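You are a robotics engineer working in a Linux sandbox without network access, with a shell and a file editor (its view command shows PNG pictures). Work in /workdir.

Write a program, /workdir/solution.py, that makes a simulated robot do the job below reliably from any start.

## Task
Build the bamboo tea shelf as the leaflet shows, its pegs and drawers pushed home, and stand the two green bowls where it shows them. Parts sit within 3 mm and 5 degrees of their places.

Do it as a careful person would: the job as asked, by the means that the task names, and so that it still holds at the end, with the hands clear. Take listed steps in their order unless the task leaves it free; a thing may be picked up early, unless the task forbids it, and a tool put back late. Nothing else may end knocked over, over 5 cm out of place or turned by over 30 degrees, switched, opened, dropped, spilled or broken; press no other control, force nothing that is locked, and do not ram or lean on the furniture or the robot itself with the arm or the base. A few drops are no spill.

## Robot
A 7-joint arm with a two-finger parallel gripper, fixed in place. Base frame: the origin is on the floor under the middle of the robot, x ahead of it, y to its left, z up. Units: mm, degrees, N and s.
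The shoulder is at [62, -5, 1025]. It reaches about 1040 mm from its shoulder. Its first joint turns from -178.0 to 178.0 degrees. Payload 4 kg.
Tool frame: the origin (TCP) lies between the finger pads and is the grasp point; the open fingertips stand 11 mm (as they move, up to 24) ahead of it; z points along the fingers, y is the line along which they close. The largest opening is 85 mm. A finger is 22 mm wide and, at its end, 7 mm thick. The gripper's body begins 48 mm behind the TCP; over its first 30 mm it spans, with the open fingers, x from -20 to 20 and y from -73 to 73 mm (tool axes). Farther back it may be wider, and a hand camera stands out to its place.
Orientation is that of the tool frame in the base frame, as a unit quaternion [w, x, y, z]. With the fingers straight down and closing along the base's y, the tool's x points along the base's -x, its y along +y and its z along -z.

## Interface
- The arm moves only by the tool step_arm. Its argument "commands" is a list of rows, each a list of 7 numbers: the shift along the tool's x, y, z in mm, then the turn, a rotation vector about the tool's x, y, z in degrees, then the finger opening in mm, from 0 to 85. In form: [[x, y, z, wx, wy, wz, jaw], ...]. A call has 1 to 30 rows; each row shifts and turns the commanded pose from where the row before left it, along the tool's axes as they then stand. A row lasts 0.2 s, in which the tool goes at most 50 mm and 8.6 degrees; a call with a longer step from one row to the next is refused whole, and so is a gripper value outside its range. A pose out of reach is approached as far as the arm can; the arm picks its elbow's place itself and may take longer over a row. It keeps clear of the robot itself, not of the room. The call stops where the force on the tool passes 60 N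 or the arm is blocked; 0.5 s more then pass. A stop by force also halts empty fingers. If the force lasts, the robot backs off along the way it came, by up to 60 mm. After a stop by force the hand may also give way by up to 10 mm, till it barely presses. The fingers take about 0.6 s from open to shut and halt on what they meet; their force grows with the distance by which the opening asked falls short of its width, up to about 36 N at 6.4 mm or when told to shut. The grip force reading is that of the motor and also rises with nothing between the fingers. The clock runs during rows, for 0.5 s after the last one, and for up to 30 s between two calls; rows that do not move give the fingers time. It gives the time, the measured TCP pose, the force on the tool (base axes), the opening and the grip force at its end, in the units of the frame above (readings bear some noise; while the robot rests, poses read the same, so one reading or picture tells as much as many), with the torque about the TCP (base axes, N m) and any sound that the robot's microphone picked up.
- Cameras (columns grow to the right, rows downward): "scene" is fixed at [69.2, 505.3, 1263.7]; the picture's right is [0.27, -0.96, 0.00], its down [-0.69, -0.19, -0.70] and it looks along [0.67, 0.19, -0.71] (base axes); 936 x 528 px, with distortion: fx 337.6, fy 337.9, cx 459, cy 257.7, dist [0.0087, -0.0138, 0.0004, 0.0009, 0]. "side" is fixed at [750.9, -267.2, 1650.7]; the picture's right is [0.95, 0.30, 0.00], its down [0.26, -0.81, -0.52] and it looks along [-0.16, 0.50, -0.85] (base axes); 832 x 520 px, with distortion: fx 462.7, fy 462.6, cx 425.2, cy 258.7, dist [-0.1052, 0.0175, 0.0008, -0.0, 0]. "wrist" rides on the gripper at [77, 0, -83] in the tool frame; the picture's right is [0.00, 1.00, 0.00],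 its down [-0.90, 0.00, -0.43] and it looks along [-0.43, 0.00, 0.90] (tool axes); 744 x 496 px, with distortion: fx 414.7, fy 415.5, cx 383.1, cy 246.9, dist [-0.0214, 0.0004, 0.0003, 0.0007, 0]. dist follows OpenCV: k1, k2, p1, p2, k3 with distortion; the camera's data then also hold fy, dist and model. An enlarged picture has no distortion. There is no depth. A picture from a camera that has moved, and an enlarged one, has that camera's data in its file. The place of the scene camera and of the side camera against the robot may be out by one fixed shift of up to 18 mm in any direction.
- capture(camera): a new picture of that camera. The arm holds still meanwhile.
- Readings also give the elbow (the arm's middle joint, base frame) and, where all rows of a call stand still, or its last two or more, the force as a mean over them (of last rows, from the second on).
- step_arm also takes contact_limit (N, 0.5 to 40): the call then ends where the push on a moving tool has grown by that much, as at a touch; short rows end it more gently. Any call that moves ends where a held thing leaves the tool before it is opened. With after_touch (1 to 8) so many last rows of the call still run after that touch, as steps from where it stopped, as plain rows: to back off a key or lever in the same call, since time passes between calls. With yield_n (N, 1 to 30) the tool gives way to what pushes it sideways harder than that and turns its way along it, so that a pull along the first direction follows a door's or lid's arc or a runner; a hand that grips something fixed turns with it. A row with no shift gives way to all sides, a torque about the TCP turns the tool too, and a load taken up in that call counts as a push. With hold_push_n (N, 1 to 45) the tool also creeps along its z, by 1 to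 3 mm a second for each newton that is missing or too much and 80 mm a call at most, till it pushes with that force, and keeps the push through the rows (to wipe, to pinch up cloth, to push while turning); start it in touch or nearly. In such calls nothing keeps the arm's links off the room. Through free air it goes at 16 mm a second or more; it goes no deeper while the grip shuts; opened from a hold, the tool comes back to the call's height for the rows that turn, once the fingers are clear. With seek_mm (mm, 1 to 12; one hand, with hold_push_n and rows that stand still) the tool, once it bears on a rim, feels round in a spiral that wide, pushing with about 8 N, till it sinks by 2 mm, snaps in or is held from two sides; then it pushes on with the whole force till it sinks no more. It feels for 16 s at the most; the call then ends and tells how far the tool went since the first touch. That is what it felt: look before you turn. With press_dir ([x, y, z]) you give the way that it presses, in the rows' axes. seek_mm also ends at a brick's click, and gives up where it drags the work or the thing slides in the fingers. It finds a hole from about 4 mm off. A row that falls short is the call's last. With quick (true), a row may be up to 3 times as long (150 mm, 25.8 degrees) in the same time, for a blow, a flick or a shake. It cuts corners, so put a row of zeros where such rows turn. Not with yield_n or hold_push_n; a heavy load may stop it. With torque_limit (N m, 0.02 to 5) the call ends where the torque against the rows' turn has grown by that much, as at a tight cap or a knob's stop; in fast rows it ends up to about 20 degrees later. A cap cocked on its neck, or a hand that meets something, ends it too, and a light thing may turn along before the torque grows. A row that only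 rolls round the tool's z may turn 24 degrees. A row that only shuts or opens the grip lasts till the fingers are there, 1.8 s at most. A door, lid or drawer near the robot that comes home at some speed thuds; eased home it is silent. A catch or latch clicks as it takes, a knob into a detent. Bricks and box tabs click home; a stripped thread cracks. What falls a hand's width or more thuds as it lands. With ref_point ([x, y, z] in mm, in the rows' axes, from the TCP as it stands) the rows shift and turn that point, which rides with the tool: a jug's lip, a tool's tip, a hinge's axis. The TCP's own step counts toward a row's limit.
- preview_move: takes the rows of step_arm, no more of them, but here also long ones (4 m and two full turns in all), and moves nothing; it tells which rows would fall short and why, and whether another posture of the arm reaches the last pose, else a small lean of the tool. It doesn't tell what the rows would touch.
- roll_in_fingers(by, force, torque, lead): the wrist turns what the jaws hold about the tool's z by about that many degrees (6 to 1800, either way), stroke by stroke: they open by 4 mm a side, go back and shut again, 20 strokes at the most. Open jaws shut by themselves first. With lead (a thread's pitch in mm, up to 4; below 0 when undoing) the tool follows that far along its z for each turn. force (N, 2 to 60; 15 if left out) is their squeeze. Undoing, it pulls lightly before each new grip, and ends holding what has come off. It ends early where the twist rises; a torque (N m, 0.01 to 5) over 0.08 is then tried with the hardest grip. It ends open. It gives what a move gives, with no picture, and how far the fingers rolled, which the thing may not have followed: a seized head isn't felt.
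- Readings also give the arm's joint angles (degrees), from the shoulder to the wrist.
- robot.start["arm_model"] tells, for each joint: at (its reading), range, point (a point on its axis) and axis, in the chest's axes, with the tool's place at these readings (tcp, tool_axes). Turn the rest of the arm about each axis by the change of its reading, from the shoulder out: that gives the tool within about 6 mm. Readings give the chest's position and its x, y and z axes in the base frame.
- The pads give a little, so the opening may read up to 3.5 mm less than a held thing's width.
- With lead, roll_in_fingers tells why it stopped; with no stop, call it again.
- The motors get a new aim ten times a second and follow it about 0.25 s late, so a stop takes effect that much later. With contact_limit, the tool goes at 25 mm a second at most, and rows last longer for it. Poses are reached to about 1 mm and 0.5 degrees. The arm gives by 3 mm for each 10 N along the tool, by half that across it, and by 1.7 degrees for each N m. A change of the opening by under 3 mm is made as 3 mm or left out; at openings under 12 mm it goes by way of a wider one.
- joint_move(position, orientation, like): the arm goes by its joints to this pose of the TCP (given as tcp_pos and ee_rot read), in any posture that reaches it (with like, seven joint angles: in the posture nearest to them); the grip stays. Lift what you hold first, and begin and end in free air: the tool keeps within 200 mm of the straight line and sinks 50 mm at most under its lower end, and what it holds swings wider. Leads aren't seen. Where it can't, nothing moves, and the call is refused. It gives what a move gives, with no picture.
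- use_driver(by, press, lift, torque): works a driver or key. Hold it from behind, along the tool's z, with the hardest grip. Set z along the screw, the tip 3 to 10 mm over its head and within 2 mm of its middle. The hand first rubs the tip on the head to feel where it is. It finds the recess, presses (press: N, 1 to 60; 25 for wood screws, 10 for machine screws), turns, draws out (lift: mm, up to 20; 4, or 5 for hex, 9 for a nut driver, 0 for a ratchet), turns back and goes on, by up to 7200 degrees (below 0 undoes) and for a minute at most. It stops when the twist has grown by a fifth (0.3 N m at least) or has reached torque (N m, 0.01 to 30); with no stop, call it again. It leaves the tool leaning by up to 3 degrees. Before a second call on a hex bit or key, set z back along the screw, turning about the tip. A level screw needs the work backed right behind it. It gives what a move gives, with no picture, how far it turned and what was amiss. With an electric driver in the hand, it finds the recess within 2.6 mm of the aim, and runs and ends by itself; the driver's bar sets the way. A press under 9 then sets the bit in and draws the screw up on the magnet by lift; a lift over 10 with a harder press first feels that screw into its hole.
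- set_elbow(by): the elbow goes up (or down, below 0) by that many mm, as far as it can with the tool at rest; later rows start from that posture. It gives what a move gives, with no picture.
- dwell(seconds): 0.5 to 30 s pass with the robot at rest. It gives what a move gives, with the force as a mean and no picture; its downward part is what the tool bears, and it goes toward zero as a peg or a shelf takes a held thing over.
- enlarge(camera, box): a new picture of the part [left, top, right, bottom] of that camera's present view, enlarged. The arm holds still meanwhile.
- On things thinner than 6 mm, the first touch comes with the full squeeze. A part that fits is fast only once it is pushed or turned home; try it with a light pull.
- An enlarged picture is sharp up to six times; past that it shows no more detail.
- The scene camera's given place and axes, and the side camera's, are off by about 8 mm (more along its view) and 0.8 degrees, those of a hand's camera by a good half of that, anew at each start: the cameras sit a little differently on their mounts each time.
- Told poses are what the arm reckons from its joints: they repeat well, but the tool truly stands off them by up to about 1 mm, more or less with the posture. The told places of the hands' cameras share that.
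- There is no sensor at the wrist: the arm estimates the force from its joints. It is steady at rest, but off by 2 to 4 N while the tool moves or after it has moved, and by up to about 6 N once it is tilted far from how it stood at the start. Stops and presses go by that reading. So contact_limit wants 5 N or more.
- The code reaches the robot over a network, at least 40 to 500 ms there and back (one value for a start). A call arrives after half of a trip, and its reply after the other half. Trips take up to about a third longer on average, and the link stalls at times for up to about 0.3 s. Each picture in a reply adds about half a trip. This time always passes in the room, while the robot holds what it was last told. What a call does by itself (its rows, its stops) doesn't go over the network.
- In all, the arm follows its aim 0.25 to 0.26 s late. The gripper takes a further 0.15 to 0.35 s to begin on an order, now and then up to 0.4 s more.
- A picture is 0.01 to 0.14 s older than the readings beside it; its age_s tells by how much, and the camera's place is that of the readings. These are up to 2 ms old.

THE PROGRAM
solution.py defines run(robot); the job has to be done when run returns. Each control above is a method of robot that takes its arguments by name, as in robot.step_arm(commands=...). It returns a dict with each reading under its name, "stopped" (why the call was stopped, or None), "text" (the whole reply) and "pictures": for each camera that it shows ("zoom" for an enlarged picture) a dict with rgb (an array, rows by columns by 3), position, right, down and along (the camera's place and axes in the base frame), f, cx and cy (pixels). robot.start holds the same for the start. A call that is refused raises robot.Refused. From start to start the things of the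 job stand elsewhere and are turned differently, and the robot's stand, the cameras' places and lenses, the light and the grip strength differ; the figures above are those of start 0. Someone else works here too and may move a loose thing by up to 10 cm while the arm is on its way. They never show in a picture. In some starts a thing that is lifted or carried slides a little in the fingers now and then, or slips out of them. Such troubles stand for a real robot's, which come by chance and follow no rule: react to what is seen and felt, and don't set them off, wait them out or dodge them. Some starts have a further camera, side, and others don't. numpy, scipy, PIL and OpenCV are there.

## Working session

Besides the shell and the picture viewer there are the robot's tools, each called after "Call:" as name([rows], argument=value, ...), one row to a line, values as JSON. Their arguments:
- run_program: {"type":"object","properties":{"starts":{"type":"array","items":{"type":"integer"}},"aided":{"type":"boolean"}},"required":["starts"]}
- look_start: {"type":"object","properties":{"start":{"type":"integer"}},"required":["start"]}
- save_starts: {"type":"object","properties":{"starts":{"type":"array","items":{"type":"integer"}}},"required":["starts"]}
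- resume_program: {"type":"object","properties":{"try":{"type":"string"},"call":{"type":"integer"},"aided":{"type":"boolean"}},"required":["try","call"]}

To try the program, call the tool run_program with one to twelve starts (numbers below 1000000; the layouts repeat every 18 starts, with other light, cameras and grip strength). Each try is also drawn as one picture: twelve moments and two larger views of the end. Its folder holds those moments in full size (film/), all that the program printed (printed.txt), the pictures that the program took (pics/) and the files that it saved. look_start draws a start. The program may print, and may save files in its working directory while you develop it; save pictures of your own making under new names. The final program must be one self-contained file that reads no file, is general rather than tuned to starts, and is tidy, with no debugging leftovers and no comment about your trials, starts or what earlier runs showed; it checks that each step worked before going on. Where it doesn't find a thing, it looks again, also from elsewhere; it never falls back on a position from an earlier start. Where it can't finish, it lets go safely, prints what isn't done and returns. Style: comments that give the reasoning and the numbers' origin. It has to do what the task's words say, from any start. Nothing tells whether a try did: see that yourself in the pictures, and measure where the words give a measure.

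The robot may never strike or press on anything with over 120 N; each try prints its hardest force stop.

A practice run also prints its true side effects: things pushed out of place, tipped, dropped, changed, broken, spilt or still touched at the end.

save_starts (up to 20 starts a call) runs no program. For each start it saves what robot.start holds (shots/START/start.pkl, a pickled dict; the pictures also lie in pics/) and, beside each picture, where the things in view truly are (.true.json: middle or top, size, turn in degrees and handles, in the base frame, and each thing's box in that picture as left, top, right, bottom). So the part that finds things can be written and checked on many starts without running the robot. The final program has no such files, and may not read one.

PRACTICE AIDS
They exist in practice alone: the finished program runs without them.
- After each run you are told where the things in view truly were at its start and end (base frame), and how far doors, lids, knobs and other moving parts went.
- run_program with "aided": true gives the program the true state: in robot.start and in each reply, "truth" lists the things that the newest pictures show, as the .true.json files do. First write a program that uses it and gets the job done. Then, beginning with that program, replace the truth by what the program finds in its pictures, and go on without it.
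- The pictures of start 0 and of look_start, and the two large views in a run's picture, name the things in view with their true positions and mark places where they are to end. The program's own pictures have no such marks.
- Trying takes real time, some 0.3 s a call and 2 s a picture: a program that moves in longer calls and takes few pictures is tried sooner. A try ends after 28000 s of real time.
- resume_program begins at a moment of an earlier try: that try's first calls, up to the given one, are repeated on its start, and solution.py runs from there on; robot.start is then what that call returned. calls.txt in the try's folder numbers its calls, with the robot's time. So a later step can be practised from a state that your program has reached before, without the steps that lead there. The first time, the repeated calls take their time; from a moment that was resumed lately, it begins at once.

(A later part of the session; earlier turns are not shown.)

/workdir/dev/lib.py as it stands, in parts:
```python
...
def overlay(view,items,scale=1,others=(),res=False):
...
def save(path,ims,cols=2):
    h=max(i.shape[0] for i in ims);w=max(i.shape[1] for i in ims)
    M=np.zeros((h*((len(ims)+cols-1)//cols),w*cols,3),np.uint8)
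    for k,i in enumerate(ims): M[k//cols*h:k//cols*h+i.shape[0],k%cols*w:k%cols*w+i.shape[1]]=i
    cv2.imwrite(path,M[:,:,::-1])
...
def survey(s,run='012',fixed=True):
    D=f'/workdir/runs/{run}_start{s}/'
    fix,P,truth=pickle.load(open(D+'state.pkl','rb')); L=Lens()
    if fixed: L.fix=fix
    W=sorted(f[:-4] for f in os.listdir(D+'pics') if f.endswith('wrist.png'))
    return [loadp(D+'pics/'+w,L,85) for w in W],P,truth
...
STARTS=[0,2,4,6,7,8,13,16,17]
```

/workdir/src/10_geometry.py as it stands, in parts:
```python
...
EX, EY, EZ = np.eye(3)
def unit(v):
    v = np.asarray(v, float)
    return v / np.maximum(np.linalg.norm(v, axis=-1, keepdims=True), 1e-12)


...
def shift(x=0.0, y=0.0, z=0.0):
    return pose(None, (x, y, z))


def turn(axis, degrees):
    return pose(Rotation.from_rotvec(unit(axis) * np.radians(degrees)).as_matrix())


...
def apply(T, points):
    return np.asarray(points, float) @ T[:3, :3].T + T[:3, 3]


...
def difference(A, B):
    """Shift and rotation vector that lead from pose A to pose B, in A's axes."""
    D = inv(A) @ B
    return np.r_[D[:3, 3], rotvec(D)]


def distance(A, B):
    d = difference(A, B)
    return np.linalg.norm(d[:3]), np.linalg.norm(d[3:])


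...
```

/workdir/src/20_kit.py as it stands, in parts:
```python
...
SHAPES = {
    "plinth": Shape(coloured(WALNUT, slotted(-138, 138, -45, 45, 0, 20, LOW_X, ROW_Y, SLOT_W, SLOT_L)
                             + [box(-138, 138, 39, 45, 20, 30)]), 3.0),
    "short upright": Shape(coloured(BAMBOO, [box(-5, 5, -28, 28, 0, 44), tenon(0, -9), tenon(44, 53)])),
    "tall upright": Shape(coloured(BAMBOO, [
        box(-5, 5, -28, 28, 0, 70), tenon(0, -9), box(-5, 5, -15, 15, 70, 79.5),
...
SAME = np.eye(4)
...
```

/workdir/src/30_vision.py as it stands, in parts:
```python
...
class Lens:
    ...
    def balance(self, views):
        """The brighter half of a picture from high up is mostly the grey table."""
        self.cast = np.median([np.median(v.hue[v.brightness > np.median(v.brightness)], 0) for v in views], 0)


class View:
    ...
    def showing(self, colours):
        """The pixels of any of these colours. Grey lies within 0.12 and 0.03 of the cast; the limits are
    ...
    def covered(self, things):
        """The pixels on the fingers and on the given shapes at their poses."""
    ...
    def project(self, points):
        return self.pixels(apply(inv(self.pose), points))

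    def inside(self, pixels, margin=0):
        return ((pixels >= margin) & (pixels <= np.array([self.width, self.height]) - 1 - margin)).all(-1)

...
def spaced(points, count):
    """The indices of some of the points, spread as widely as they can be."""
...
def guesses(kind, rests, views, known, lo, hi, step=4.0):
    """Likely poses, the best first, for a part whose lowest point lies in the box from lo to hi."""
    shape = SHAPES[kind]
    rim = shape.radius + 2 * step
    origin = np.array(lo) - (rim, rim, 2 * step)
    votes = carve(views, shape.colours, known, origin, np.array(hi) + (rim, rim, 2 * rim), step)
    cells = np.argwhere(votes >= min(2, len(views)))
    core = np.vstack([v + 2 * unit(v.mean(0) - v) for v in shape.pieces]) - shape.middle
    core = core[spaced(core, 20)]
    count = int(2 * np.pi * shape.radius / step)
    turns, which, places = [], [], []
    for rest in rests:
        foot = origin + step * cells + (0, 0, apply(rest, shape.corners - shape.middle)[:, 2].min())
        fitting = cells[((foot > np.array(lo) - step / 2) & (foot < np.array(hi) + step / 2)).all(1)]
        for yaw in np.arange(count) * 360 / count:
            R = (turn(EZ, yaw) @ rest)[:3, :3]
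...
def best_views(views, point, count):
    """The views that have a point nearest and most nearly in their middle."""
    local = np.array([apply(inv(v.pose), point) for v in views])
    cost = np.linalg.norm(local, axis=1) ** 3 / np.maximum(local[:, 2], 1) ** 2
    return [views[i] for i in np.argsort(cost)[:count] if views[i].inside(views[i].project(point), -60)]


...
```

```bash
cd /workdir; cat src/50_arm.py src/60_job.py
```

```text
# ------------------------------------------------------------------ the arm

class Trouble(Exception):
    """A step did not work out; the caller looks again and retries, or gives up."""


class Kinematics:
    """The arm's geometry, as the robot tells it, to judge what is in reach and in which posture."""

    def __init__(self, start):
        model = start["arm_model"]
        chest = pose(np.array(start["chest axes"]).T, start["chest position"])
        self.rest = np.array(model["at"])
        self.limits = np.array(model["range"])
        self.points = apply(chest, model["point"])
        self.axes = unit(np.array(model["axis"]) @ chest[:3, :3].T)
        self.tool = chest @ pose(Rotation.from_matrix(np.array(model["tool_axes"]).T).as_matrix(), model["tcp"])
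        self.shoulder = self.points[1]
        self.hand = np.linalg.norm(self.tool[:3, 3] - self.points[5])
        bent = np.zeros((2, 7))
        bent[:, 3] = self.limits[3, ::-1]
        self.folded, self.stretched = np.linalg.norm(self.forward(bent)[1][:, 5] - self.shoulder, axis=1)

    def forward(self, joints):
        """Tool poses, and the joints' points and axes, for rows of joint angles."""
        joints = np.atleast_2d(joints)
        T = np.tile(np.eye(4), (len(joints), 1, 1))
        points, axes = [], []
        for point, axis, angle in zip(self.points, self.axes, np.radians(joints - self.rest).T):
            points.append(T[:, :3, :3] @ point + T[:, :3, 3])
            axes.append(T[:, :3, :3] @ axis)
            K = np.cross(np.eye(3), axis)
            link = np.tile(np.eye(4), (len(joints), 1, 1))
            link[:, :3, :3] += np.sin(angle)[:, None, None] * K + (1 - np.cos(angle))[:, None, None] * (K @ K)
            link[:, :3, 3] = point - link[:, :3, :3] @ point
            T = T @ link
        return T @ self.tool, np.stack(points, 1), np.stack(axes, 1)

    def _descend(self, q, goals, rounds):
        """Damped least squares; the spare joint holds the elbow up and the joints off their ends."""
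        low, high = self.limits.T
        for _ in range(rounds):
            T, points, axes = self.forward(q)
            twist = Rotation.from_matrix(goals[:, :3, :3] @ T[:, :3, :3].transpose(0, 2, 1)).as_rotvec()
            miss = np.c_[(goals[:, :3, 3] - T[:, :3, 3]) / 300, twist]
            J = np.concatenate([np.cross(axes, T[:, None, :3, 3] - points) / 300, axes], 2).transpose(0, 2, 1)
            room = np.minimum(q - low, high - q)
            wish = np.radians(0.3 * np.clip(22 - room, 0, None) * np.sign(low + high - 2 * q))
            wish[:, 2] -= 0.03 * np.radians(q[:, 2])
            rest = miss - np.einsum("nij,nj->ni", J, wish)
            gain = np.linalg.solve(J @ J.transpose(0, 2, 1) + 0.002 * np.eye(6), rest[..., None])[..., 0]
            step = np.degrees(wish + np.einsum("nij,ni->nj", J, gain))
            step *= 20 / np.maximum(np.abs(step).max(1, keepdims=True), 20)
            q = np.clip(q + step, low, high)
        return q, np.linalg.norm(miss, axis=1) < 0.012

    def strain(self, q, reached):
        """0 for an easy posture, more near a joint's end or with the elbow low, infinite if unfit."""
        low, high = self.limits.T
        room = np.minimum(q - low, high - q)
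        room[:, 3] = np.minimum(q[:, 3] - low[3] - 8, 2 * (high[3] - q[:, 3]))
        elbow = self.forward(q)[1][:, 3, 2] - self.shoulder[2]
        cost = np.sum((np.clip(25 - room, 0, None) / 15) ** 2, 1) + (q[:, 2] / 60) ** 2 + np.clip(150 - elbow, 0, None) / 200
        # The mast stands behind the shoulder, so the upper arm must not lean far back.
        cost += (np.clip(-q[:, 1], 0, None) / 8) ** 2
        sound = reached & (room.min(1) > 2) & (elbow > 10) & (np.abs(q[:, 2]) < 85) & (q[:, 1] > -14)
        return np.where(sound, cost, np.inf)

    def guess(self, tools):
        """A quick stand-in for the strain of many tool poses, from where they put the wrist."""
        wrist = tools[:, :3, 3] - self.hand * tools[:, :3, 2] - self.shoulder
        span = np.linalg.norm(wrist, axis=1)
        room = np.minimum(span - self.folded, self.stretched - span)
        # The last joint ends where the camera is on the robot's side of the hand.
        inward = np.abs(wrap(heading(tools[:, :3, 0].T) - heading(-wrist.T)))
        cost = (np.clip(70 - room, 0, None) / 45) ** 2 + (np.clip(40 - inward, 0, None) / 35) ** 2
        return np.where(room > 15, cost, np.inf)

    def solve(self, goals):
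        """The easiest posture for each tool pose, and its strain."""
        goals = np.asarray(goals).reshape(-1, 4, 4)
        azimuth = heading((goals[:, :3, 3] - 300 * goals[:, :3, 2] - self.shoulder).T)
        roll = wrap(heading(goals[:, :3, 0].T) - azimuth)
        seeds = []
        for swivel, wrist, extra in ((0, 55, 0), (0, -20, 0), (40, 55, 0), (-40, 55, 0), (0, 55, 360)):
            seed = np.tile([0.0, 35, swivel, 90, 0, wrist, 0], (len(goals), 1))
            seed[:, 0], seed[:, 6] = azimuth + 0.5 * swivel, np.clip(roll - extra * np.sign(roll), -170, 170)
            seeds.append(seed)
        q, reached = self._descend(np.vstack(seeds), np.tile(goals, (len(seeds), 1, 1)), 40)
        cost = self.strain(q, reached).reshape(len(seeds), -1)
        best, each = cost.argmin(0), np.arange(len(goals))
        return q.reshape(len(seeds), -1, 7)[best, each], cost[best, each]

    def follow(self, q, goals):
        """The postures that grow out of q for nearby tool poses, and their strain."""
        q, reached = self._descend(np.array(q, float).reshape(-1, 7), np.asarray(goals).reshape(-1, 4, 4), 20)
        return q, self.strain(q, reached)


class Arm:
    """Moves and readings. The rows of step_arm count from the commanded pose, so that is kept here."""

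    def __init__(self, robot):
        self.robot, self.kinematics, self.lens = robot, Kinematics(robot.start), Lens()
        self._read(robot.start)
        self.aim, self.trust, self.jaw = self.tool.copy(), 1, 85.0

    def _read(self, reply):
        w, x, y, z = reply["ee_rot"]
        self.tool = pose(Rotation.from_quat([x, y, z, w]).as_matrix(), reply["tcp_pos"])
        self.force = np.array(reply["contact_force"])
        self.gap, self.joints = reply["finger_gap"], np.array(reply["joint angles"])
        self.stopped, self.text = reply["stopped"], reply["text"]

    def _rows(self, path, step, twist):
        rows, here = [], self.aim
        for goal in path:
            way, spin = goal[:3, 3] - here[:3, 3], rotvec(inv(here) @ goal)
            n = int(max(1, np.ceil(np.linalg.norm(way) / step), np.ceil(np.linalg.norm(spin) / twist)))
            for _ in range(n):
                row = np.r_[here[:3, :3].T @ way / n, spin / n]
                rows.append([float(v) for v in row] + [float(self.jaw)])
                here = here @ small_pose(row)
        return rows

    def move(self, *path, step=30.0, twist=7.0, rest=0, **options):
        """Go straight through the poses. True if it got there, False after a touch or a stop."""
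        rows = self._rows(path, step, twist) + [[0.0] * 6 + [float(self.jaw)]] * rest
        for first in range(0, len(rows), 30):
            line = [self.aim]
            for row in rows[first:first + 30]:
                line.append(line[-1] @ small_pose(np.array(row[:6])))
            self._read(self.robot.step_arm(commands=rows[first:first + 30], **options))
            if self.stopped:
                self._after_stop(line)
                return False
            self.aim = line[-1]
            # A pose is reached to 1 mm and 0.5 degrees, and the arm gives 3 mm for 10 N; more is a shortfall.
            off, askew = distance(self.aim, self.tool)
            load = np.linalg.norm(self.force)
            if off > 2.5 + 0.35 * load or askew > 1.5 + 0.15 * load:
                self.aim, self.trust = self.tool.copy(), 1
                return False
        return True

    def _after_stop(self, line):
        """After a touch the command lies on the rows' line where the tool got to; else at the tool."""
        here, self.aim, nearest = self.tool[:3, 3], self.tool.copy(), 3.0
        for a, b in zip(line, line[1:]) if "row's line" in self.stopped else ():
            way = b[:3, 3] - a[:3, 3]
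            at = a[:3, 3] + way * np.clip((here - a[:3, 3]) @ way / max(way @ way, 1e-9), 0, 1)
            if np.linalg.norm(at - here) < nearest:
                self.aim, nearest = pose(a[:3, :3], at), np.linalg.norm(at - here)
        if nearest == 3.0:
            self.trust = 1

    def glide(self, *path, **options):
        """A move through free air, which has to arrive."""
        if not self.move(*path, **options):
            raise Trouble("the arm did not get where it should: " + (self.stopped or "out of reach"))
        # The tool scatters about its command, so the mean of the misses tells where the command is.
        self.trust = min(self.trust + 1, 8)
        self.aim = self.aim @ small_pose(difference(self.aim, self.tool) / self.trust)

    def fingers(self, opening):
        self.jaw = float(np.clip(opening, 0, 85))
        self._read(self.robot.step_arm(commands=[[0.0] * 6 + [self.jaw]]))

    def reaches(self, *path):
        """Whether the robot itself expects to get through the poses from where it stands."""
        rows = self._rows(path, 1000, 90)
        return "fall short" not in self.robot.preview_move(commands=rows[:30])["text"]

    def swing(self, goal, joints):
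        """Go by the joints to a pose, in the given posture."""
        x, y, z, w = (float(v) for v in Rotation.from_matrix(goal[:3, :3]).as_quat())
        try:
            self._read(self.robot.joint_move(position=[float(v) for v in goal[:3, 3]], orientation=[w, x, y, z],
                                             like=[float(v) for v in joints]))
        except self.robot.Refused as refusal:
            raise Trouble(f"the arm found no way: {refusal}") from None
        arrived = not self.stopped and distance(goal, self.tool)[0] < 4
        self.aim, self.trust = (goal if arrived else self.tool).copy(), 1
        if not arrived:
            raise Trouble("the arm did not get where it should: " + (self.stopped or "out of reach"))

    def look(self, box=None):
        """A picture from the hand, or an enlarged part of it."""
        if box is None:
            picture = self.robot.capture(camera="wrist")["pictures"]["wrist"]
        else:
            picture = self.robot.enlarge(camera="wrist", box=[int(v) for v in box])["pictures"]["zoom"]
        view = View(picture, self.lens, gap=self.gap)
        # The camera's axes are told to more places than the tool's, so the tool is reckoned from them.
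        view.tool = view.told @ inv(CAMERA_IN_TOOL)
        return view


# ------------------------------------------------------------------ the bench

DOWN = np.diag([-1.0, 1, -1, 1])   # fingers down, closing along y, the camera on the -x side


class Thing:
    def __init__(self, kind, T):
        self.kind, self.pose, self.shape = kind, T, SHAPES[kind]
        self.place = None      # its place in the shelf's axes, once it is built in

    @property
    def middle(self):
        return apply(self.pose, self.shape.middle)


def raised(T, height):
    return shift(z=height) @ T


def backed(T, way):
    return T @ shift(z=-way)


@functools.lru_cache(None)
def part_points(kind):
    return skin(SHAPES[kind].pieces, 5)


class Bench:
    """What is on the table, and the moves and looks that every step needs."""

    def __init__(self, robot):
        self.arm = Arm(robot)
        self.things, self.table = [], None
        self.held, self.in_hand = None, None

    def others(self, *leave_out):
        """What may hide a thing from the camera."""
        return [(t.shape, t.pose, -0.2 if t.place is not None or t.kind in FIXTURES else 1.0) for t in self.things
                if t not in leave_out and t is not self.held]

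    def clearance(self, points, leave_out=(), most=30.0):
        """The least distance, up to `most`, between points and the table or the things on it."""
        least = most if self.table is None else min(most, points[:, 2].min() - self.table)
        lo, hi = points.min(0), points.max(0)
        for thing in self.things:
            middle = thing.middle
            if least < 0 or thing in leave_out or thing is self.held or (
                    np.linalg.norm(middle - middle.clip(lo, hi)) > thing.shape.radius + least):
                continue
            local = apply(inv(thing.pose), points)
            local = local[((local > thing.shape.lo - least) & (local < thing.shape.hi + least)).all(1)]
            if len(local):
                least = min(least, thing.shape.gap(local).min())
        return least

    def room(self, tool, gap, *leave_out):
        """The clearance of the hand at a pose, with the fingers that far open."""
        return self.clearance(apply(tool, hand_points(int(round(gap)))), leave_out)

    def _route(self, goal, joints):
        """The lowest way to a pose that clears everything: up, round as the joints would go, down."""
        arm, kinematics = self.arm, self.arm.kinematics
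        load = hand_points(int(round(arm.gap)))
        if self.held:
            load = np.vstack([load, apply(self.in_hand, part_points(self.held.kind))])
        start = arm.aim
        far = distance(start, goal)[0] > 140
        margin = 25.0 if far else min(25.0, *(self.clearance(apply(T, load)) - 2 for T in (start, goal)))
        for level in min(start[2, 3], goal[2, 3]) + np.r_[-500, 0:400:20]:
            ends = [raised(T, max(0, level - T[2, 3])) for T in (start, goal)]
            q = kinematics.follow([arm.joints, joints], ends)[0]
            count = int(np.clip(np.abs(q[1] - q[0]).max() / 5, 2, 22))
            way = list(kinematics.forward(np.linspace(q[0], q[1], count + 1))[0][1:-1]) if far or count > 6 else []
            points = [apply(T, load) for T in blend([ends[0]] + way + [ends[1]], 20)]
            # A loose thing may have been moved since it was seen; those are up to 55 mm high.
            low = far and self.table is not None and min(p[:, 2].min() for p in points) < self.table + 70
            if not low and all(self.clearance(p) >= margin for p in points):
                return [ends[0]] + way + [ends[1], goal], q[1]
        raise Trouble("no free way for the hand")

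    def travel(self, goal, then=()):
        """Go through free air to a pose, in a posture that also reaches the poses `then`."""
        arm, kinematics = self.arm, self.arm.kinematics
        joints, strain = kinematics.solve([goal])
        if not np.isfinite(strain[0]):
            raise Trouble("a pose is out of reach")
        path, over = self._route(goal, joints[0])
        if arm.reaches(*path, *then):
            return arm.glide(*path, step=40, twist=8, rest=1)
        # Going by the joints, the tool may stray and sink by 50 mm, so that is done higher up.
        level = max(path[0][2, 3], path[-2][2, 3]) + 70
        arm.move(raised(arm.aim, level - arm.aim[2, 3]), step=40)
        top = raised(goal, level - goal[2, 3])
        arm.swing(top, kinematics.follow(over, top)[0][0])
        if not arm.reaches(goal, *then):
            raise Trouble("a pose is out of reach")
        arm.glide(goal, step=40, rest=1)
```

```bash
cd /workdir; cat dev/exp1.py dev/exp3.py dev/debug.py dev/lib.py dev/t_find.py dev/build.sh; ls runs/012_start4 runs/012_start4/pics | head -60
```

```text
def from_truth(B,truth):
    B.table=730.0
    for t in truth:
        n=t['name']; T=shift(*t['centre'])@turn(EZ,t['yaw'])
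        k={'shelf plinth':'plinth','short upright':n,'tall upright':n,'long shelf board':'long board','short shelf board':'short board','locking peg':'peg','small tea drawer':'drawer','celadon tea bowl':'bowl'}.get(n)
        if k: B.things.append(Thing(k,T@shift(*-SHAPES[k].middle)))
def run(robot):
    robot=Spy(robot); B=Bench(robot); arm=B.arm
    from_truth(B,robot.start['truth'])
    get=lambda k:[t for t in B.things if t.kind==k and t.place is None]
    pl=get('plinth')[0]; views=[]
    for yaw,tilt in ((90,0),(180,25),(270,0),(180,-5),(90,30)):
        T=shift(*pl.pose[:3,3])@shift(z=20)@turn(EZ,heading(pl.pose[:3,1])+yaw)@turn(EY,tilt)@DOWN@shift(44,0,-155)
        B.travel(T); views.append(arm.look())
    pl.pose,s,n=fit(pl.shape,pl.pose,views,[10,10,10,.1,.1,3],B.others(pl),10,arm.lens); pl.place=np.eye(4)
    print('lens',difference(np.eye(4),arm.lens.fix))
    def pick(th,g):
        arm.jaw=g.opening
        B.travel(backed(th.pose@g.tool,80)); v=arm.look()
        th.pose,s,n=fit(th.shape,th.pose,[v],[5,5,.3,.5,.5,3],B.others(th),5)
        T=th.pose@g.tool
        arm.glide(backed(T,35)); print('descend',arm.move(T,step=5,contact_limit=10))
        arm.fingers(0); print('gap',arm.gap,arm.force)
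        B.in_hand=inv(arm.tool)@th.pose; B.held=th
        arm.move(raised(arm.aim,15),step=4); arm.glide(raised(arm.aim,60))
    def held_fit(v):
        th=B.held
        T,s,n=fit(th.shape,v.tool@B.in_hand,[v],[2,2,.5,2,2,2],[],3); B.in_hand=inv(v.tool)@T
    def base_fit(v,parts):
        for p in parts:
            p.pose,s,n=fit(p.shape,p.pose,[v],[2,2,.3,.3,.3,1],B.others(p)+[(B.held.shape,v.tool@B.in_hand,1.0)],3)
    def insert(goal,depth,offs):
        for k,(dx,dy) in enumerate(offs):
            G=goal@shift(dx,dy)@inv(B.in_hand)
            arm.glide(raised(G,depth+2.5),step=5)
            print('  hover err',difference(raised(goal,depth+2.5),arm.tool@B.in_hand),arm.force)
            ok=arm.move(raised(G,-3),step=2,contact_limit=6)
            d=difference(goal,arm.tool@B.in_hand); print('  peck',k,dx,dy,ok,d,arm.force)
            if d[2]<4: break
            arm.move(raised(arm.aim,depth+2.5-d[2]),step=3)
        arm.move(raised(arm.aim,-4),step=1,rest=2); print('  press',difference(goal,arm.tool@B.in_hand),arm.force)
        arm.move(raised(arm.aim,4),step=2,rest=2); print('  ease',difference(goal,arm.tool@B.in_hand),arm.force)
    def release(place):
        th=B.held; th.pose=arm.tool@B.in_hand; arm.fingers(72); B.held=None; th.place=place
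        arm.glide(raised(arm.aim,80),rest=1); v=arm.look()
        th.pose=fit(th.shape,th.pose,[v],[2,2,.5,1,1,2],B.others(th),3)[0]
        pl.pose=fit(pl.shape,pl.pose,[v],[2,2,.2,.2,.2,1],B.others(pl),3)[0]
        print('RESULT',th.kind,difference(pl.pose@place,th.pose))
    offs=[(0,0),(0.7,0),(-0.7,0),(1.4,0),(-1.4,0),(0,0),(0.4,0.7),(-0.4,-0.7),(2,0),(-2,0)]
    ups=[]
    for x in LOW_X:
        th=max(get('short upright'),key=lambda t:(inv(pl.pose)@t.pose)[0,3])
        pick(th,Grip((0,0,20),180,0,56,74)); place=shift(x,ROW_Y,20)
        B.travel(raised(pl.pose@place@inv(B.in_hand),22)); v=arm.look(); held_fit(v); base_fit(v,[pl])
        insert(pl.pose@place,9,offs); release(place); ups.append(th)
    def board(kind,under,place,gx,gz,depth):
        th=get(kind)[0]
        pick(th,Grip((gx,0,gz),180,0,56,72))
        B.travel(pl.pose@place@shift(25,-70,110)@inv(B.in_hand)); v=arm.look(); held_fit(v); base_fit(v,[pl]+under)
        rel=np.array([difference(pl.pose@u.place,u.pose) for u in under]); print(rel)
        goal=pl.pose@place@shift(*rel[:,:2].mean(0))
        arm.glide(raised(goal@inv(B.in_hand),110))
        insert(goal,depth,offs); release(place); return th
    lb=board('long board',ups,shift(0,ROW_Y,64),0,1,9)
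    tall=[]
    for x in TALL_X:
        th=max(get('tall upright'),key=lambda t:(inv(pl.pose)@t.pose)[0,3])
        pick(th,Grip((0,0,46),180,0,56,74)); place=shift(x,ROW_Y,74)
        B.travel(raised(pl.pose@place@inv(B.in_hand),22)); v=arm.look(); held_fit(v); base_fit(v,[lb])
        insert(lb.pose@shift(x,0,10),9,offs); release(place); tall.append(th)
    sb=board('short board',tall,shift(-30,ROW_Y,144),0,-3,30)
    print('CALL',robot.n)
    pickle.dump((arm.lens.fix,[(t.kind,t.pose,t.place) for t in B.things]),open('state.pkl','wb'))

def run(robot):
    robot=Spy(robot); B=Bench(robot); arm=B.arm; B.table=730; _quiet[0]=True
    seen={}
    def note():
        for t in robot.truth: seen[(t['name'],tuple(t['centre']))]=t
    robot.truth=robot.start['truth']; note()
    def over(az,r):
        B.travel(turn(EZ,az)@shift(r,0,1190)@turn(EY,-25.4)@turn(EZ,180)@DOWN@shift(-77,0,83)); arm.look(); note()
    for az in (-15,15): over(az,540)
    a0=heading([t for t in seen.values() if t['name']=='shelf plinth'][-1]['centre'])
    for az,r in ((15,540),(45,540),(40,710),(13,710),(-13,710),(-40,710),(-45,540),(-15,540)): over(a0+az,r)
    t=[t for t in seen.values() if t['name']=='shelf plinth'][-1]
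    P=shift(*t['centre'])@turn(EZ,t['yaw'])@shift(z=-15); views=[]
    B.table=780
    for yaw,tilt in ((90,0),(180,25),(270,0),(180,-5),(90,30)):
        T=shift(*P[:3,3])@shift(z=20)@turn(EZ,heading(P[:3,1])+yaw)@turn(EY,tilt)@DOWN@shift(44,0,-155)
        q,c=arm.kinematics.solve(T)
        if not np.isfinite(c[0]): print('skip',yaw,tilt); continue
        B.travel(T); views.append(arm.look()); note()
    P,s,n=fit(SHAPES['plinth'],P,views,[10,10,10,.1,.1,3],[],10,arm.lens)
    
    pickle.dump((arm.lens.fix,P,list(seen.values())),open('state.pkl','wb'))

import pickle, os, time as _time
_fit=fit; _count=[0]
def _overlay(view,shape,T,others):
    im=view.rgb.copy(); e=Edges(view,shape,T,list(others),3)
    if e.count:
        for a,w in zip(e.at,e.weight): cv2.circle(im,(int(a[0]*16),int(a[1]*16)),10,(255,0,0) if w>0.5 else (0,120,255),-1,cv2.LINE_AA,4)
    return im
def fit(shape,start,views,spread,others=(),reach=6.0,lens=None,**kw):
    T,s,n=_fit(shape,start,views,spread,others,reach,lens,**kw)
    if not _quiet[0]:
        name=next((k for k,v in SHAPES.items() if v is shape),'group').replace(' ','_')
        _count[0]+=1
        print(f'   fit{_count[0]:03d} {name} at {np.round(T[:3,3],1)} moved {np.round(difference(start,T),2)} share {s:.2f} n {n} pic {getattr(views[-1],"call",0)}')
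        os.makedirs('fits',exist_ok=True)
        cv2.imwrite(f'fits/{_count[0]:03d}.jpg',_overlay(views[-1],shape,T,others)[:,:,::-1],[1,92])
    return T,s,n
_quiet=[False]
class Spy:
    def __init__(s,r): s._r=r; s.start=r.start; s.Refused=r.Refused; s.n=0; s.log=open('moves.txt','w')
    def __getattr__(s,k):
        f=getattr(s._r,k)
        def g(**kw):
            s.n+=1
            try: r=f(**kw)
            except s.Refused as e:
                print(f'   [{s.n}] REFUSED',k,e); raise
            extra=[l for l in r['text'].split('\n') if not l.startswith(('time_s','tcp_pos','ee_rot','contact_force','wrist_torque','finger_gap','gripper_force','joint angles','elbow','chest','joints allow','taken','every row','stopped in row','mean force')) and 'times; it has' not in l]
            if extra: print(f'   [{s.n}] {k}:',extra)
            if r.get('stopped') and 'as much as was asked' not in r['stopped']: print(f'   [{s.n}] STOP',r['stopped'])
            s.log.write(f"{s.n} {k} rows={len(kw.get('commands',[]))} { {a:b for a,b in kw.items() if a in ('contact_limit','hold_push_n','seek_mm')} } t={r.get('time_s')} p={r.get('tcp_pos')} q={r.get('ee_rot')} F={r.get('contact_force')} M={r.get('wrist_torque')} gap={r.get('finger_gap')} gf={r.get('gripper_force')} j={r.get('joint angles')} {'STOP' if r.get('stopped') else ''}\n"); s.log.flush()
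            if 'truth' in r: s.truth=r['truth']
            return r
        return g
_look=Arm.look
def _look2(self,box=None):
    v=_look(self,box); v.call=self.robot.n; return v
Arm.look=_look2
np.set_printoptions(precision=2,suppress=True,linewidth=200)
import glob,pickle,sys
for f in sorted(glob.glob('/workdir/src/*.py')): exec(compile(open(f).read(),f,'exec'),globals())
def q2T(q,p): return pose(Rotation.from_quat([q[1],q[2],q[3],q[0]]).as_matrix(),p)
def loadv(path,lens,gap=85):
    pic,tr,p,q=pickle.load(open(path+'.pkl','rb'))
    return View(pic,lens,q2T(q,p),gap)
def overlay(view,items,scale=1,others=(),res=False):
    im=cv2.resize(view.rgb,None,fx=scale,fy=scale,interpolation=cv2.INTER_CUBIC)
    for k,(sh,T) in enumerate(items):
        e=Edges(view,sh,T,list(others)+[(s,t,0.0) for j,(s,t) in enumerate(items) if j!=k],4)
        if not e.count: continue
        for a,w in zip(e.at,e.weight):
            c=((a+0.5)*scale-0.5)*16
            cv2.circle(im,(int(c[0]),int(c[1])),14,(255,0,0) if w>0.5 else (0,120,255),-1,cv2.LINE_AA,4)
    return im
def save(path,ims,cols=2):
    h=max(i.shape[0] for i in ims);w=max(i.shape[1] for i in ims)
    M=np.zeros((h*((len(ims)+cols-1)//cols),w*cols,3),np.uint8)
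    for k,i in enumerate(ims): M[k//cols*h:k//cols*h+i.shape[0],k%cols*w:k%cols*w+i.shape[1]]=i
    cv2.imwrite(path,M[:,:,::-1])
def edge_report(views,shape,T,others=(),reach=1.5):
    """least squares shift of every straight model edge, in mm"""
    acc={}
    for v in views:
        sc=v.f[0]/np.linalg.norm(apply(T,shape.middle)-v.pose[:3,3])
        e=Edges(v,shape,T,list(others),max(3,reach*sc))
        if not e.count: continue
        way=e.found[np.arange(e.count),np.argmax(e.strength*np.exp(-0.5*(e.found/(max(2,0.7*reach*sc)))**2),1)]
        J=np.array([e.offset(T@shift(*(0.01*a)))/0.01 for a in np.eye(3)]).T
        idx=cKDTree(shape.points).query(e.points)[1]
        for k,i in enumerate(idx):
            ax=np.argmax(np.abs(shape.along[i]))
            if abs(shape.along[i][ax])<0.999 or e.weight[k]<0.25 or e.strength[k].max()<0.3: continue
            key=(ax,)+tuple(np.round(np.delete(shape.points[i],ax),2))
            acc.setdefault(key,{}).setdefault(id(v),[]).append(np.r_[np.delete(J[k],ax),way[k]]/e.scale[k])
    for key in sorted(acc):
        rows=np.array([np.median(r,0) for r in acc[key].values() if len(r)>=3])
        if not len(rows): continue
        A=rows[:,:2];x=np.linalg.solve(A.T@A+0.03*np.eye(2),A.T@rows[:,2])
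        n=[a for i,a in enumerate('xyz') if i!=key[0]]
        print(f"along {'xyz'[key[0]]}: {n[0]}={key[1]:7.2f}{x[0]:+.2f} {n[1]}={key[2]:7.2f}{x[1]:+.2f} views {len(rows)} rms {np.sqrt(np.mean((A@x-rows[:,2])**2)):.2f}")
np.set_printoptions(precision=2,suppress=True,linewidth=160)
import json
def loadp(path,lens,gap=None):
    d=json.load(open(path+'.json')); d['rgb']=cv2.imread(path+'.png')[:,:,::-1]
    v=View(d,lens,gap=gap)
    if 'wrist' in path or 'zoom' in path: v.tool=v.told@inv(CAMERA_IN_TOOL)
    return v
def rectify(v,T,u0,u1,w0,w1,s=8,grid=5):
    """plane z=0 of T, x right, y up"""
    U,W=np.meshgrid(np.arange(u0,u1,1/s),np.arange(w1,w0,-1/s))
    P=apply(T,np.c_[U.ravel(),W.ravel(),np.zeros(U.size)])
    im=v.sample(v.rgb,v.project(P).reshape(U.shape+(2,))).copy()
    for u in range(int(np.ceil(u0/grid))*grid,int(u1),grid):
        for w in range(int(np.ceil(w0/grid))*grid,int(w1),grid):
            c=(int((u-u0)*s),int((w1-w)*s)); cv2.circle(im,c,1,(255,0,0) if (u%10==0 and w%10==0) else (0,0,255),-1)
    for w in range(int(np.ceil(w0/10))*10,int(w1),10): cv2.putText(im,str(w),(0,int((w1-w)*s)+4),0,0.45,(255,255,255))
    return im
import os
KIND={'shelf plinth':'plinth','short upright':'short upright','tall upright':'tall upright','long shelf board':'long board','short shelf board':'short board','locking peg':'peg','small tea drawer':'drawer','celadon tea bowl':'bowl'}
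def survey(s,run='012',fixed=True):
    D=f'/workdir/runs/{run}_start{s}/'
    fix,P,truth=pickle.load(open(D+'state.pkl','rb')); L=Lens()
    if fixed: L.fix=fix
    W=sorted(f[:-4] for f in os.listdir(D+'pics') if f.endswith('wrist.png'))
    return [loadp(D+'pics/'+w,L,85) for w in W],P,truth
def true_things(truth):
    return [(KIND[t['name']],shift(*t['centre'])@turn(EZ,t['yaw'])@shift(*-SHAPES[KIND[t['name']]].middle),t['tilt']) for t in truth if t['name'] in KIND]
STARTS=[0,2,4,6,7,8,13,16,17]
exec(open('/workdir/dev/lib.py').read())
import time
def err(kind,T,truth):
    c=apply(T,SHAPES[kind].middle)
    k,G,tilt=min(true_things(truth),key=lambda t:np.linalg.norm(apply(t[1],SHAPES[t[0]].middle)-c))
    yaw=min(abs(wrap(heading((T@w)[:3,0])-heading(G[:3,0]))) for w in TWINS.get(kind,[SAME]))
    d=np.linalg.norm(apply(G,SHAPES[k].middle)-c)
    return f"{'' if k==kind and d<6 else '!!!'+k}{d:.1f}mm/{0 if kind=='bowl' else yaw:.0f}/t{min(lean(T),180-lean(T)):.0f}({tilt})"
for s in ([int(a) for a in sys.argv[1:]] or STARTS):
    V,P,truth=survey(s); V[0].lens.balance(V[3:11]); t0=time.time(); z=P[2,3]
    known=[(SHAPES['plinth'],P,1.0)]; lo=np.r_[np.maximum(P[:2,3]-620,(-50,-900)),z]; hi=np.r_[np.minimum(P[:2,3]+620,1000),z+18]
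    F,sh=find('drawing',[SAME],V[1:11],known,lo+(0,0,15),hi)
    t=[t for t in truth if t['name']=='shelf leaflet'][0]
    T=shift(*t['centre'])@turn(EZ,t['yaw'])@shift(0,-t['size'][1]/2,-t['size'][2]/2)
    print(s,None if F is None else difference(T,F),round(sh,2),round(time.time()-t0,1))
    known.append((SHAPES['leaflet'],T,-1.0))
    for kind,n in LOOSE.items():
        for _ in range(n):
            t0=time.time(); T,sh=find(kind,[SAME],V[1:11],known,lo,hi)
            print(f"  {kind[:9]} {sh:.2f} {err(kind,T,truth) if T is not None else None} {time.time()-t0:.0f}s",end=';')
            if T is not None: known.append((SHAPES[kind],T,1.0))
    print()
#!/bin/bash
cd /workdir; cat src/*.py "$@" > solution.py; python3 -m py_compile solution.py && echo built; date
runs/012_start4:
calls.txt
film
film.png
moves.txt
pics
printed.txt
solution.py
state.pkl

runs/012_start4/pics:
000_scene.json
000_scene.png
000_side.json
000_side.png
000_wrist.json
000_wrist.png
004_wrist.json
004_wrist.png
007_wrist.json
007_wrist.png
011_wrist.json
011_wrist.png
014_wrist.json
014_wrist.png
018_wrist.json
018_wrist.png
021_wrist.json
021_wrist.png
025_wrist.json
025_wrist.png
028_wrist.json
028_wrist.png
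032_wrist.json
032_wrist.png
035_wrist.json
035_wrist.png
039_wrist.json
039_wrist.png
043_wrist.json
043_wrist.png
046_wrist.json
046_wrist.png
050_wrist.json
050_wrist.png
054_wrist.json
054_wrist.png
```

View /workdir/start0/pics/000_scene.png

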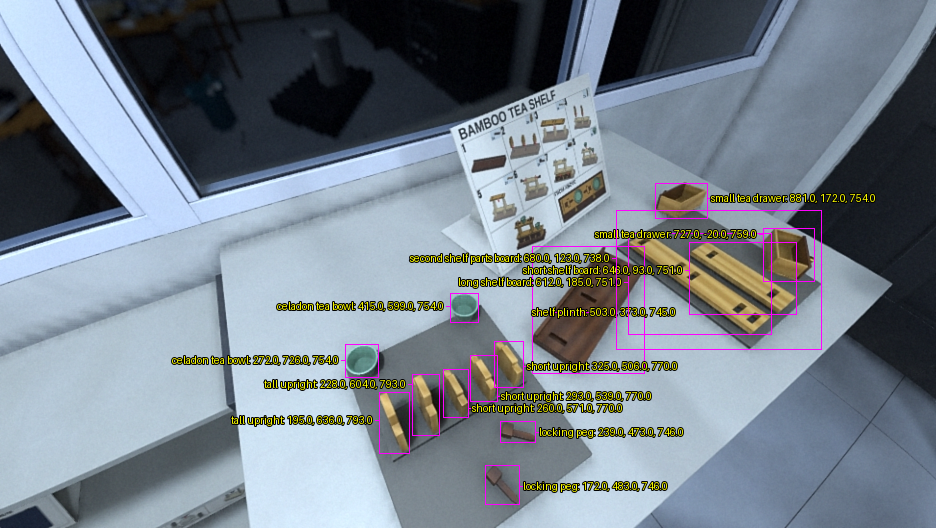

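```bash
cd /workdir; cat > dev/t_leaf.py <<'E'
exec(open('/workdir/dev/lib.py').read())
ims=[]
for s in [4,0,7,13]:
    V,P,truth=survey(s); V[0].lens.balance(V[3:11])
    t=[t for t in truth if t['name']=='shelf leaflet'][0]
    T=shift(*t['centre'])@turn(EZ,t['yaw'])@shift(0,-t['size'][1]/2,-t['size'][2]/2)
    sh=SHAPES['drawing']; c=apply(T,sh.middle)
    print(s,t,np.round(difference(P,T)),[i for i,v in enumerate(V[:11]) if v.inside(v.project(c))])
    for v in best_views(V[1:11],c,2):
        im=overlay(v,[(sh,T)]); m=v.showing(sh.colours)
        im2=v.rgb.copy(); im2[m]=(255,0,255)
        ims+= [im,im2]
save('/tmp/a.png',[cv2.resize(i,None,fx=.6,fy=.6,interpolation=cv2.INTER_AREA) for i in ims],4)
E
python3 dev/t_leaf.py
```

```text
4 {'name': 'shelf leaflet', 'centre': [762.0, -59.0, 863.0], 'size': [420.0, 193.0, 265.0], 'yaw': -80.0, 'tilt': 0, 'foot_top_z': [730.0, 995.0]} [ 70. 200.  -1.   0.  -0. -22.] [0, 1, 2, 3, 6, 7, 10]
0 {'name': 'shelf leaflet', 'centre': [756.0, 519.0, 863.0], 'size': [420.0, 193.0, 265.0], 'yaw': -32.0, 'tilt': 0, 'foot_top_z': [730.0, 995.0]} [157. 144.  -0.  -0.  -0.  -7.] [0, 6, 7]
7 {'name': 'shelf leaflet', 'centre': [825.0, -290.0, 863.0], 'size': [420.0, 193.0, 265.0], 'yaw': -88.0, 'tilt': 0, 'foot_top_z': [730.0, 995.0]} [ 47. 219.  -1.  -0.   0.   3.] [6, 7]
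13 {'name': 'shelf leaflet', 'centre': [730.0, -267.0, 863.0], 'size': [420.0, 193.0, 265.0], 'yaw': -97.0, 'tilt': 0, 'foot_top_z': [730.0, 995.0]} [ 72. 159.  -0.  -0.  -0. -21.] [1, 3, 6, 7, 10]
```

View /tmp/a.png

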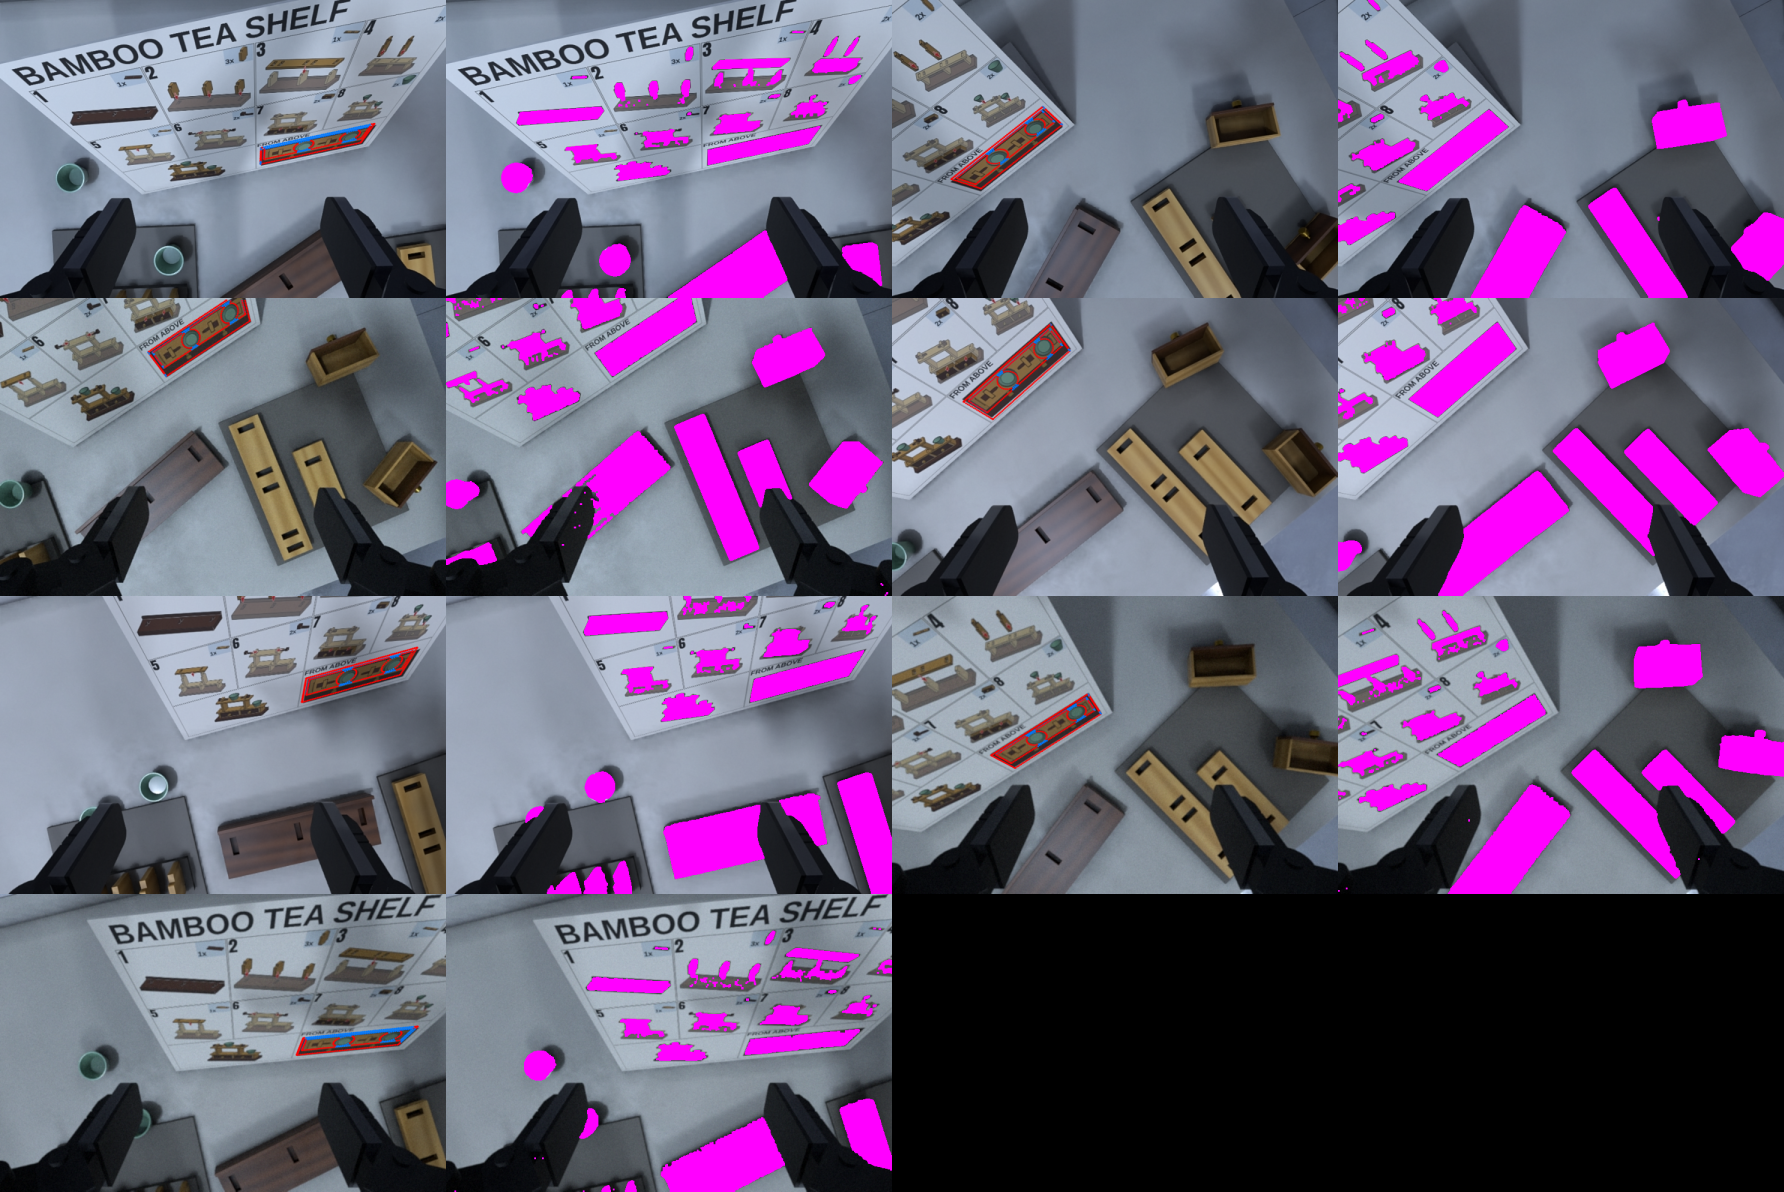

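```bash
cd /workdir; cat > dev/t_leaf.py <<'E'
exec(open('/workdir/dev/lib.py').read())
import time
for s in STARTS:
    V,P,truth=survey(s); V[0].lens.balance(V[3:11])
    t=[t for t in truth if t['name']=='shelf leaflet'][0]
    T=shift(*t['centre'])@turn(EZ,t['yaw'])@shift(0,-t['size'][1]/2,-t['size'][2]/2)
    sh=SHAPES['drawing']; c=apply(T,sh.middle)
    core = np.vstack([v + 2 * unit(v.mean(0) - v) for v in sh.pieces]); core=apply(T,core[spaced(core,20)])
    out=[]
    for i,v in enumerate(V[1:11]):
        px=v.project(core); ok=v.inside(px)
        if ok.any():
            m=v.showing(sh.colours); x,y=np.int32(np.round(px[ok])).T
            d=cv2.distanceTransform(np.uint8(~m), cv2.DIST_L2, 3)[y, x]; cov=v.covered([])[y,x]
            out.append((i+1,int(ok.sum()),int(((d>2.5)&(cov==0)).sum()),int(cov.sum())))
    z=P[2,3]; known=[(SHAPES['plinth'],P,1.0)]; lo=np.r_[np.maximum(P[:2,3]-620,(-50,-900)),z]; hi=np.r_[np.minimum(P[:2,3]+620,1000),z+18]
    t0=time.time()
    G=guesses('drawing',[SAME],V[1:11],[(SHAPES['plinth'],P)],lo+(0,0,15),hi)
    print(s,out,[np.round(distance(T,g)).tolist() for g in G[:3]],round(time.time()-t0,1))
E
python3 dev/t_leaf.py
```

```text
0 [(3, 4, 0, 0), (6, 12, 4, 0), (7, 16, 0, 0), (8, 4, 0, 0)] [[2.0, 1.0], [223.0, 168.0], [449.0, 178.0]] 5.9
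2 [(1, 18, 0, 0), (2, 4, 0, 0), (3, 20, 2, 0), (5, 4, 2, 0), (6, 20, 4, 0), (7, 20, 2, 0), (10, 16, 0, 0)] [[2.0, 1.0], [620.0, 142.0], [605.0, 164.0]] 6.1
4 [(1, 18, 0, 0), (2, 12, 1, 0), (3, 20, 0, 0), (5, 4, 2, 0), (6, 20, 4, 0), (7, 20, 4, 0), (10, 20, 1, 0)] [[533.0, 90.0], [488.0, 87.0], [324.0, 96.0]] 5.8
6 [(2, 2, 0, 0), (6, 20, 6, 0), (7, 20, 5, 0)] [[2.0, 2.0], [113.0, 180.0], [172.0, 154.0]] 6.3
7 [(1, 2, 2, 0), (3, 4, 2, 0), (6, 20, 5, 0), (7, 20, 3, 0), (10, 8, 4, 0)] [[4.0, 0.0], [121.0, 179.0], [457.0, 3.0]] 5.6
8 [(2, 4, 0, 0), (3, 6, 4, 0), (6, 18, 4, 0), (7, 20, 1, 0), (8, 2, 2, 0), (10, 2, 0, 0)] [[212.0, 179.0], [452.0, 107.0], [460.0, 72.0]] 5.5
13 [(1, 20, 0, 0), (3, 20, 1, 0), (6, 20, 3, 0), (7, 20, 2, 0), (8, 4, 2, 0), (10, 16, 2, 0)] [[398.0, 11.0], [567.0, 145.0], [200.0, 168.0]] 5.7
16 [(1, 20, 0, 0), (2, 12, 2, 0), (3, 18, 0, 0), (6, 20, 1, 0), (7, 20, 0, 0), (8, 8, 2, 0), (9, 4, 0, 0), (10, 20, 0, 0)] [[318.0, 173.0], [462.0, 97.0], [508.0, 13.0]] 5.5
17 [(2, 9, 0, 0), (3, 12, 2, 0), (6, 12, 2, 0), (7, 20, 0, 0), (8, 9, 0, 0), (9, 4, 2, 0), (10, 4, 0, 0)] [[3.0, 1.0], [226.0, 173.0], [134.0, 97.0]] 5.5
```

```bash
cd /workdir; python3 - <<'E'
p='src/30_vision.py'; s=open(p).read()
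s=s.replace("core = np.vstack([v + 2 * unit(v.mean(0) - v) for v in shape.pieces]) - shape.middle","core = np.vstack([v - np.clip(0.4 * (v - v.mean(0)), -4, 4) for v in shape.pieces]) - shape.middle")
open(p,'w').write(s)
p='dev/t_leaf.py'; s=open(p).read()
s=s.replace("v + 2 * unit(v.mean(0) - v)","v - np.clip(0.4 * (v - v.mean(0)), -4, 4)")
open(p,'w').write(s)
E
python3 dev/t_leaf.py
```

```text
0 [(3, 2, 0, 0), (6, 12, 0, 0), (7, 18, 0, 0), (8, 4, 0, 0)] [[4.0, 1.0], [226.0, 168.0], [401.0, 77.0]] 5.4
2 [(1, 20, 0, 0), (2, 4, 0, 0), (3, 20, 0, 0), (5, 2, 1, 0), (6, 20, 0, 0), (7, 20, 0, 0), (10, 18, 0, 0)] [[2.0, 1.0], [620.0, 142.0], [602.0, 166.0]] 5.9
4 [(1, 19, 0, 0), (2, 12, 0, 0), (3, 20, 0, 0), (5, 4, 2, 0), (6, 20, 0, 0), (7, 20, 0, 0), (10, 20, 0, 0)] [[3.0, 1.0], [526.0, 87.0], [493.0, 87.0]] 5.6
6 [(2, 2, 0, 0), (6, 20, 2, 0), (7, 20, 0, 0)] [[5.0, 2.0], [210.0, 180.0], [525.0, 102.0]] 6.1
7 [(1, 2, 0, 0), (3, 4, 0, 0), (6, 20, 0, 0), (7, 20, 0, 0), (10, 8, 0, 0)] [[4.0, 0.0], [121.0, 179.0], [207.0, 88.0]] 5.6
8 [(2, 4, 0, 0), (3, 4, 0, 0), (6, 20, 0, 0), (7, 20, 0, 0), (8, 2, 2, 0), (10, 2, 0, 0)] [[210.0, 179.0], [2.0, 0.0], [460.0, 107.0]] 5.5
13 [(1, 20, 0, 0), (3, 20, 0, 0), (6, 20, 0, 0), (7, 20, 0, 0), (8, 4, 0, 0), (10, 18, 0, 0)] [[3.0, 1.0], [277.0, 172.0], [567.0, 152.0]] 5.7
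16 [(1, 20, 0, 0), (2, 12, 0, 0), (3, 20, 0, 0), (6, 20, 0, 0), (7, 20, 0, 0), (8, 8, 0, 0), (9, 4, 0, 0), (10, 20, 0, 0)] [[2.0, 1.0], [465.0, 97.0], [304.0, 82.0]] 6.0
17 [(2, 9, 0, 0), (3, 12, 0, 0), (6, 12, 0, 0), (7, 20, 0, 0), (8, 8, 0, 0), (9, 4, 0, 0), (10, 2, 0, 0)] [[9.0, 1.0], [191.0, 153.0], [118.0, 177.0]] 4.9
```

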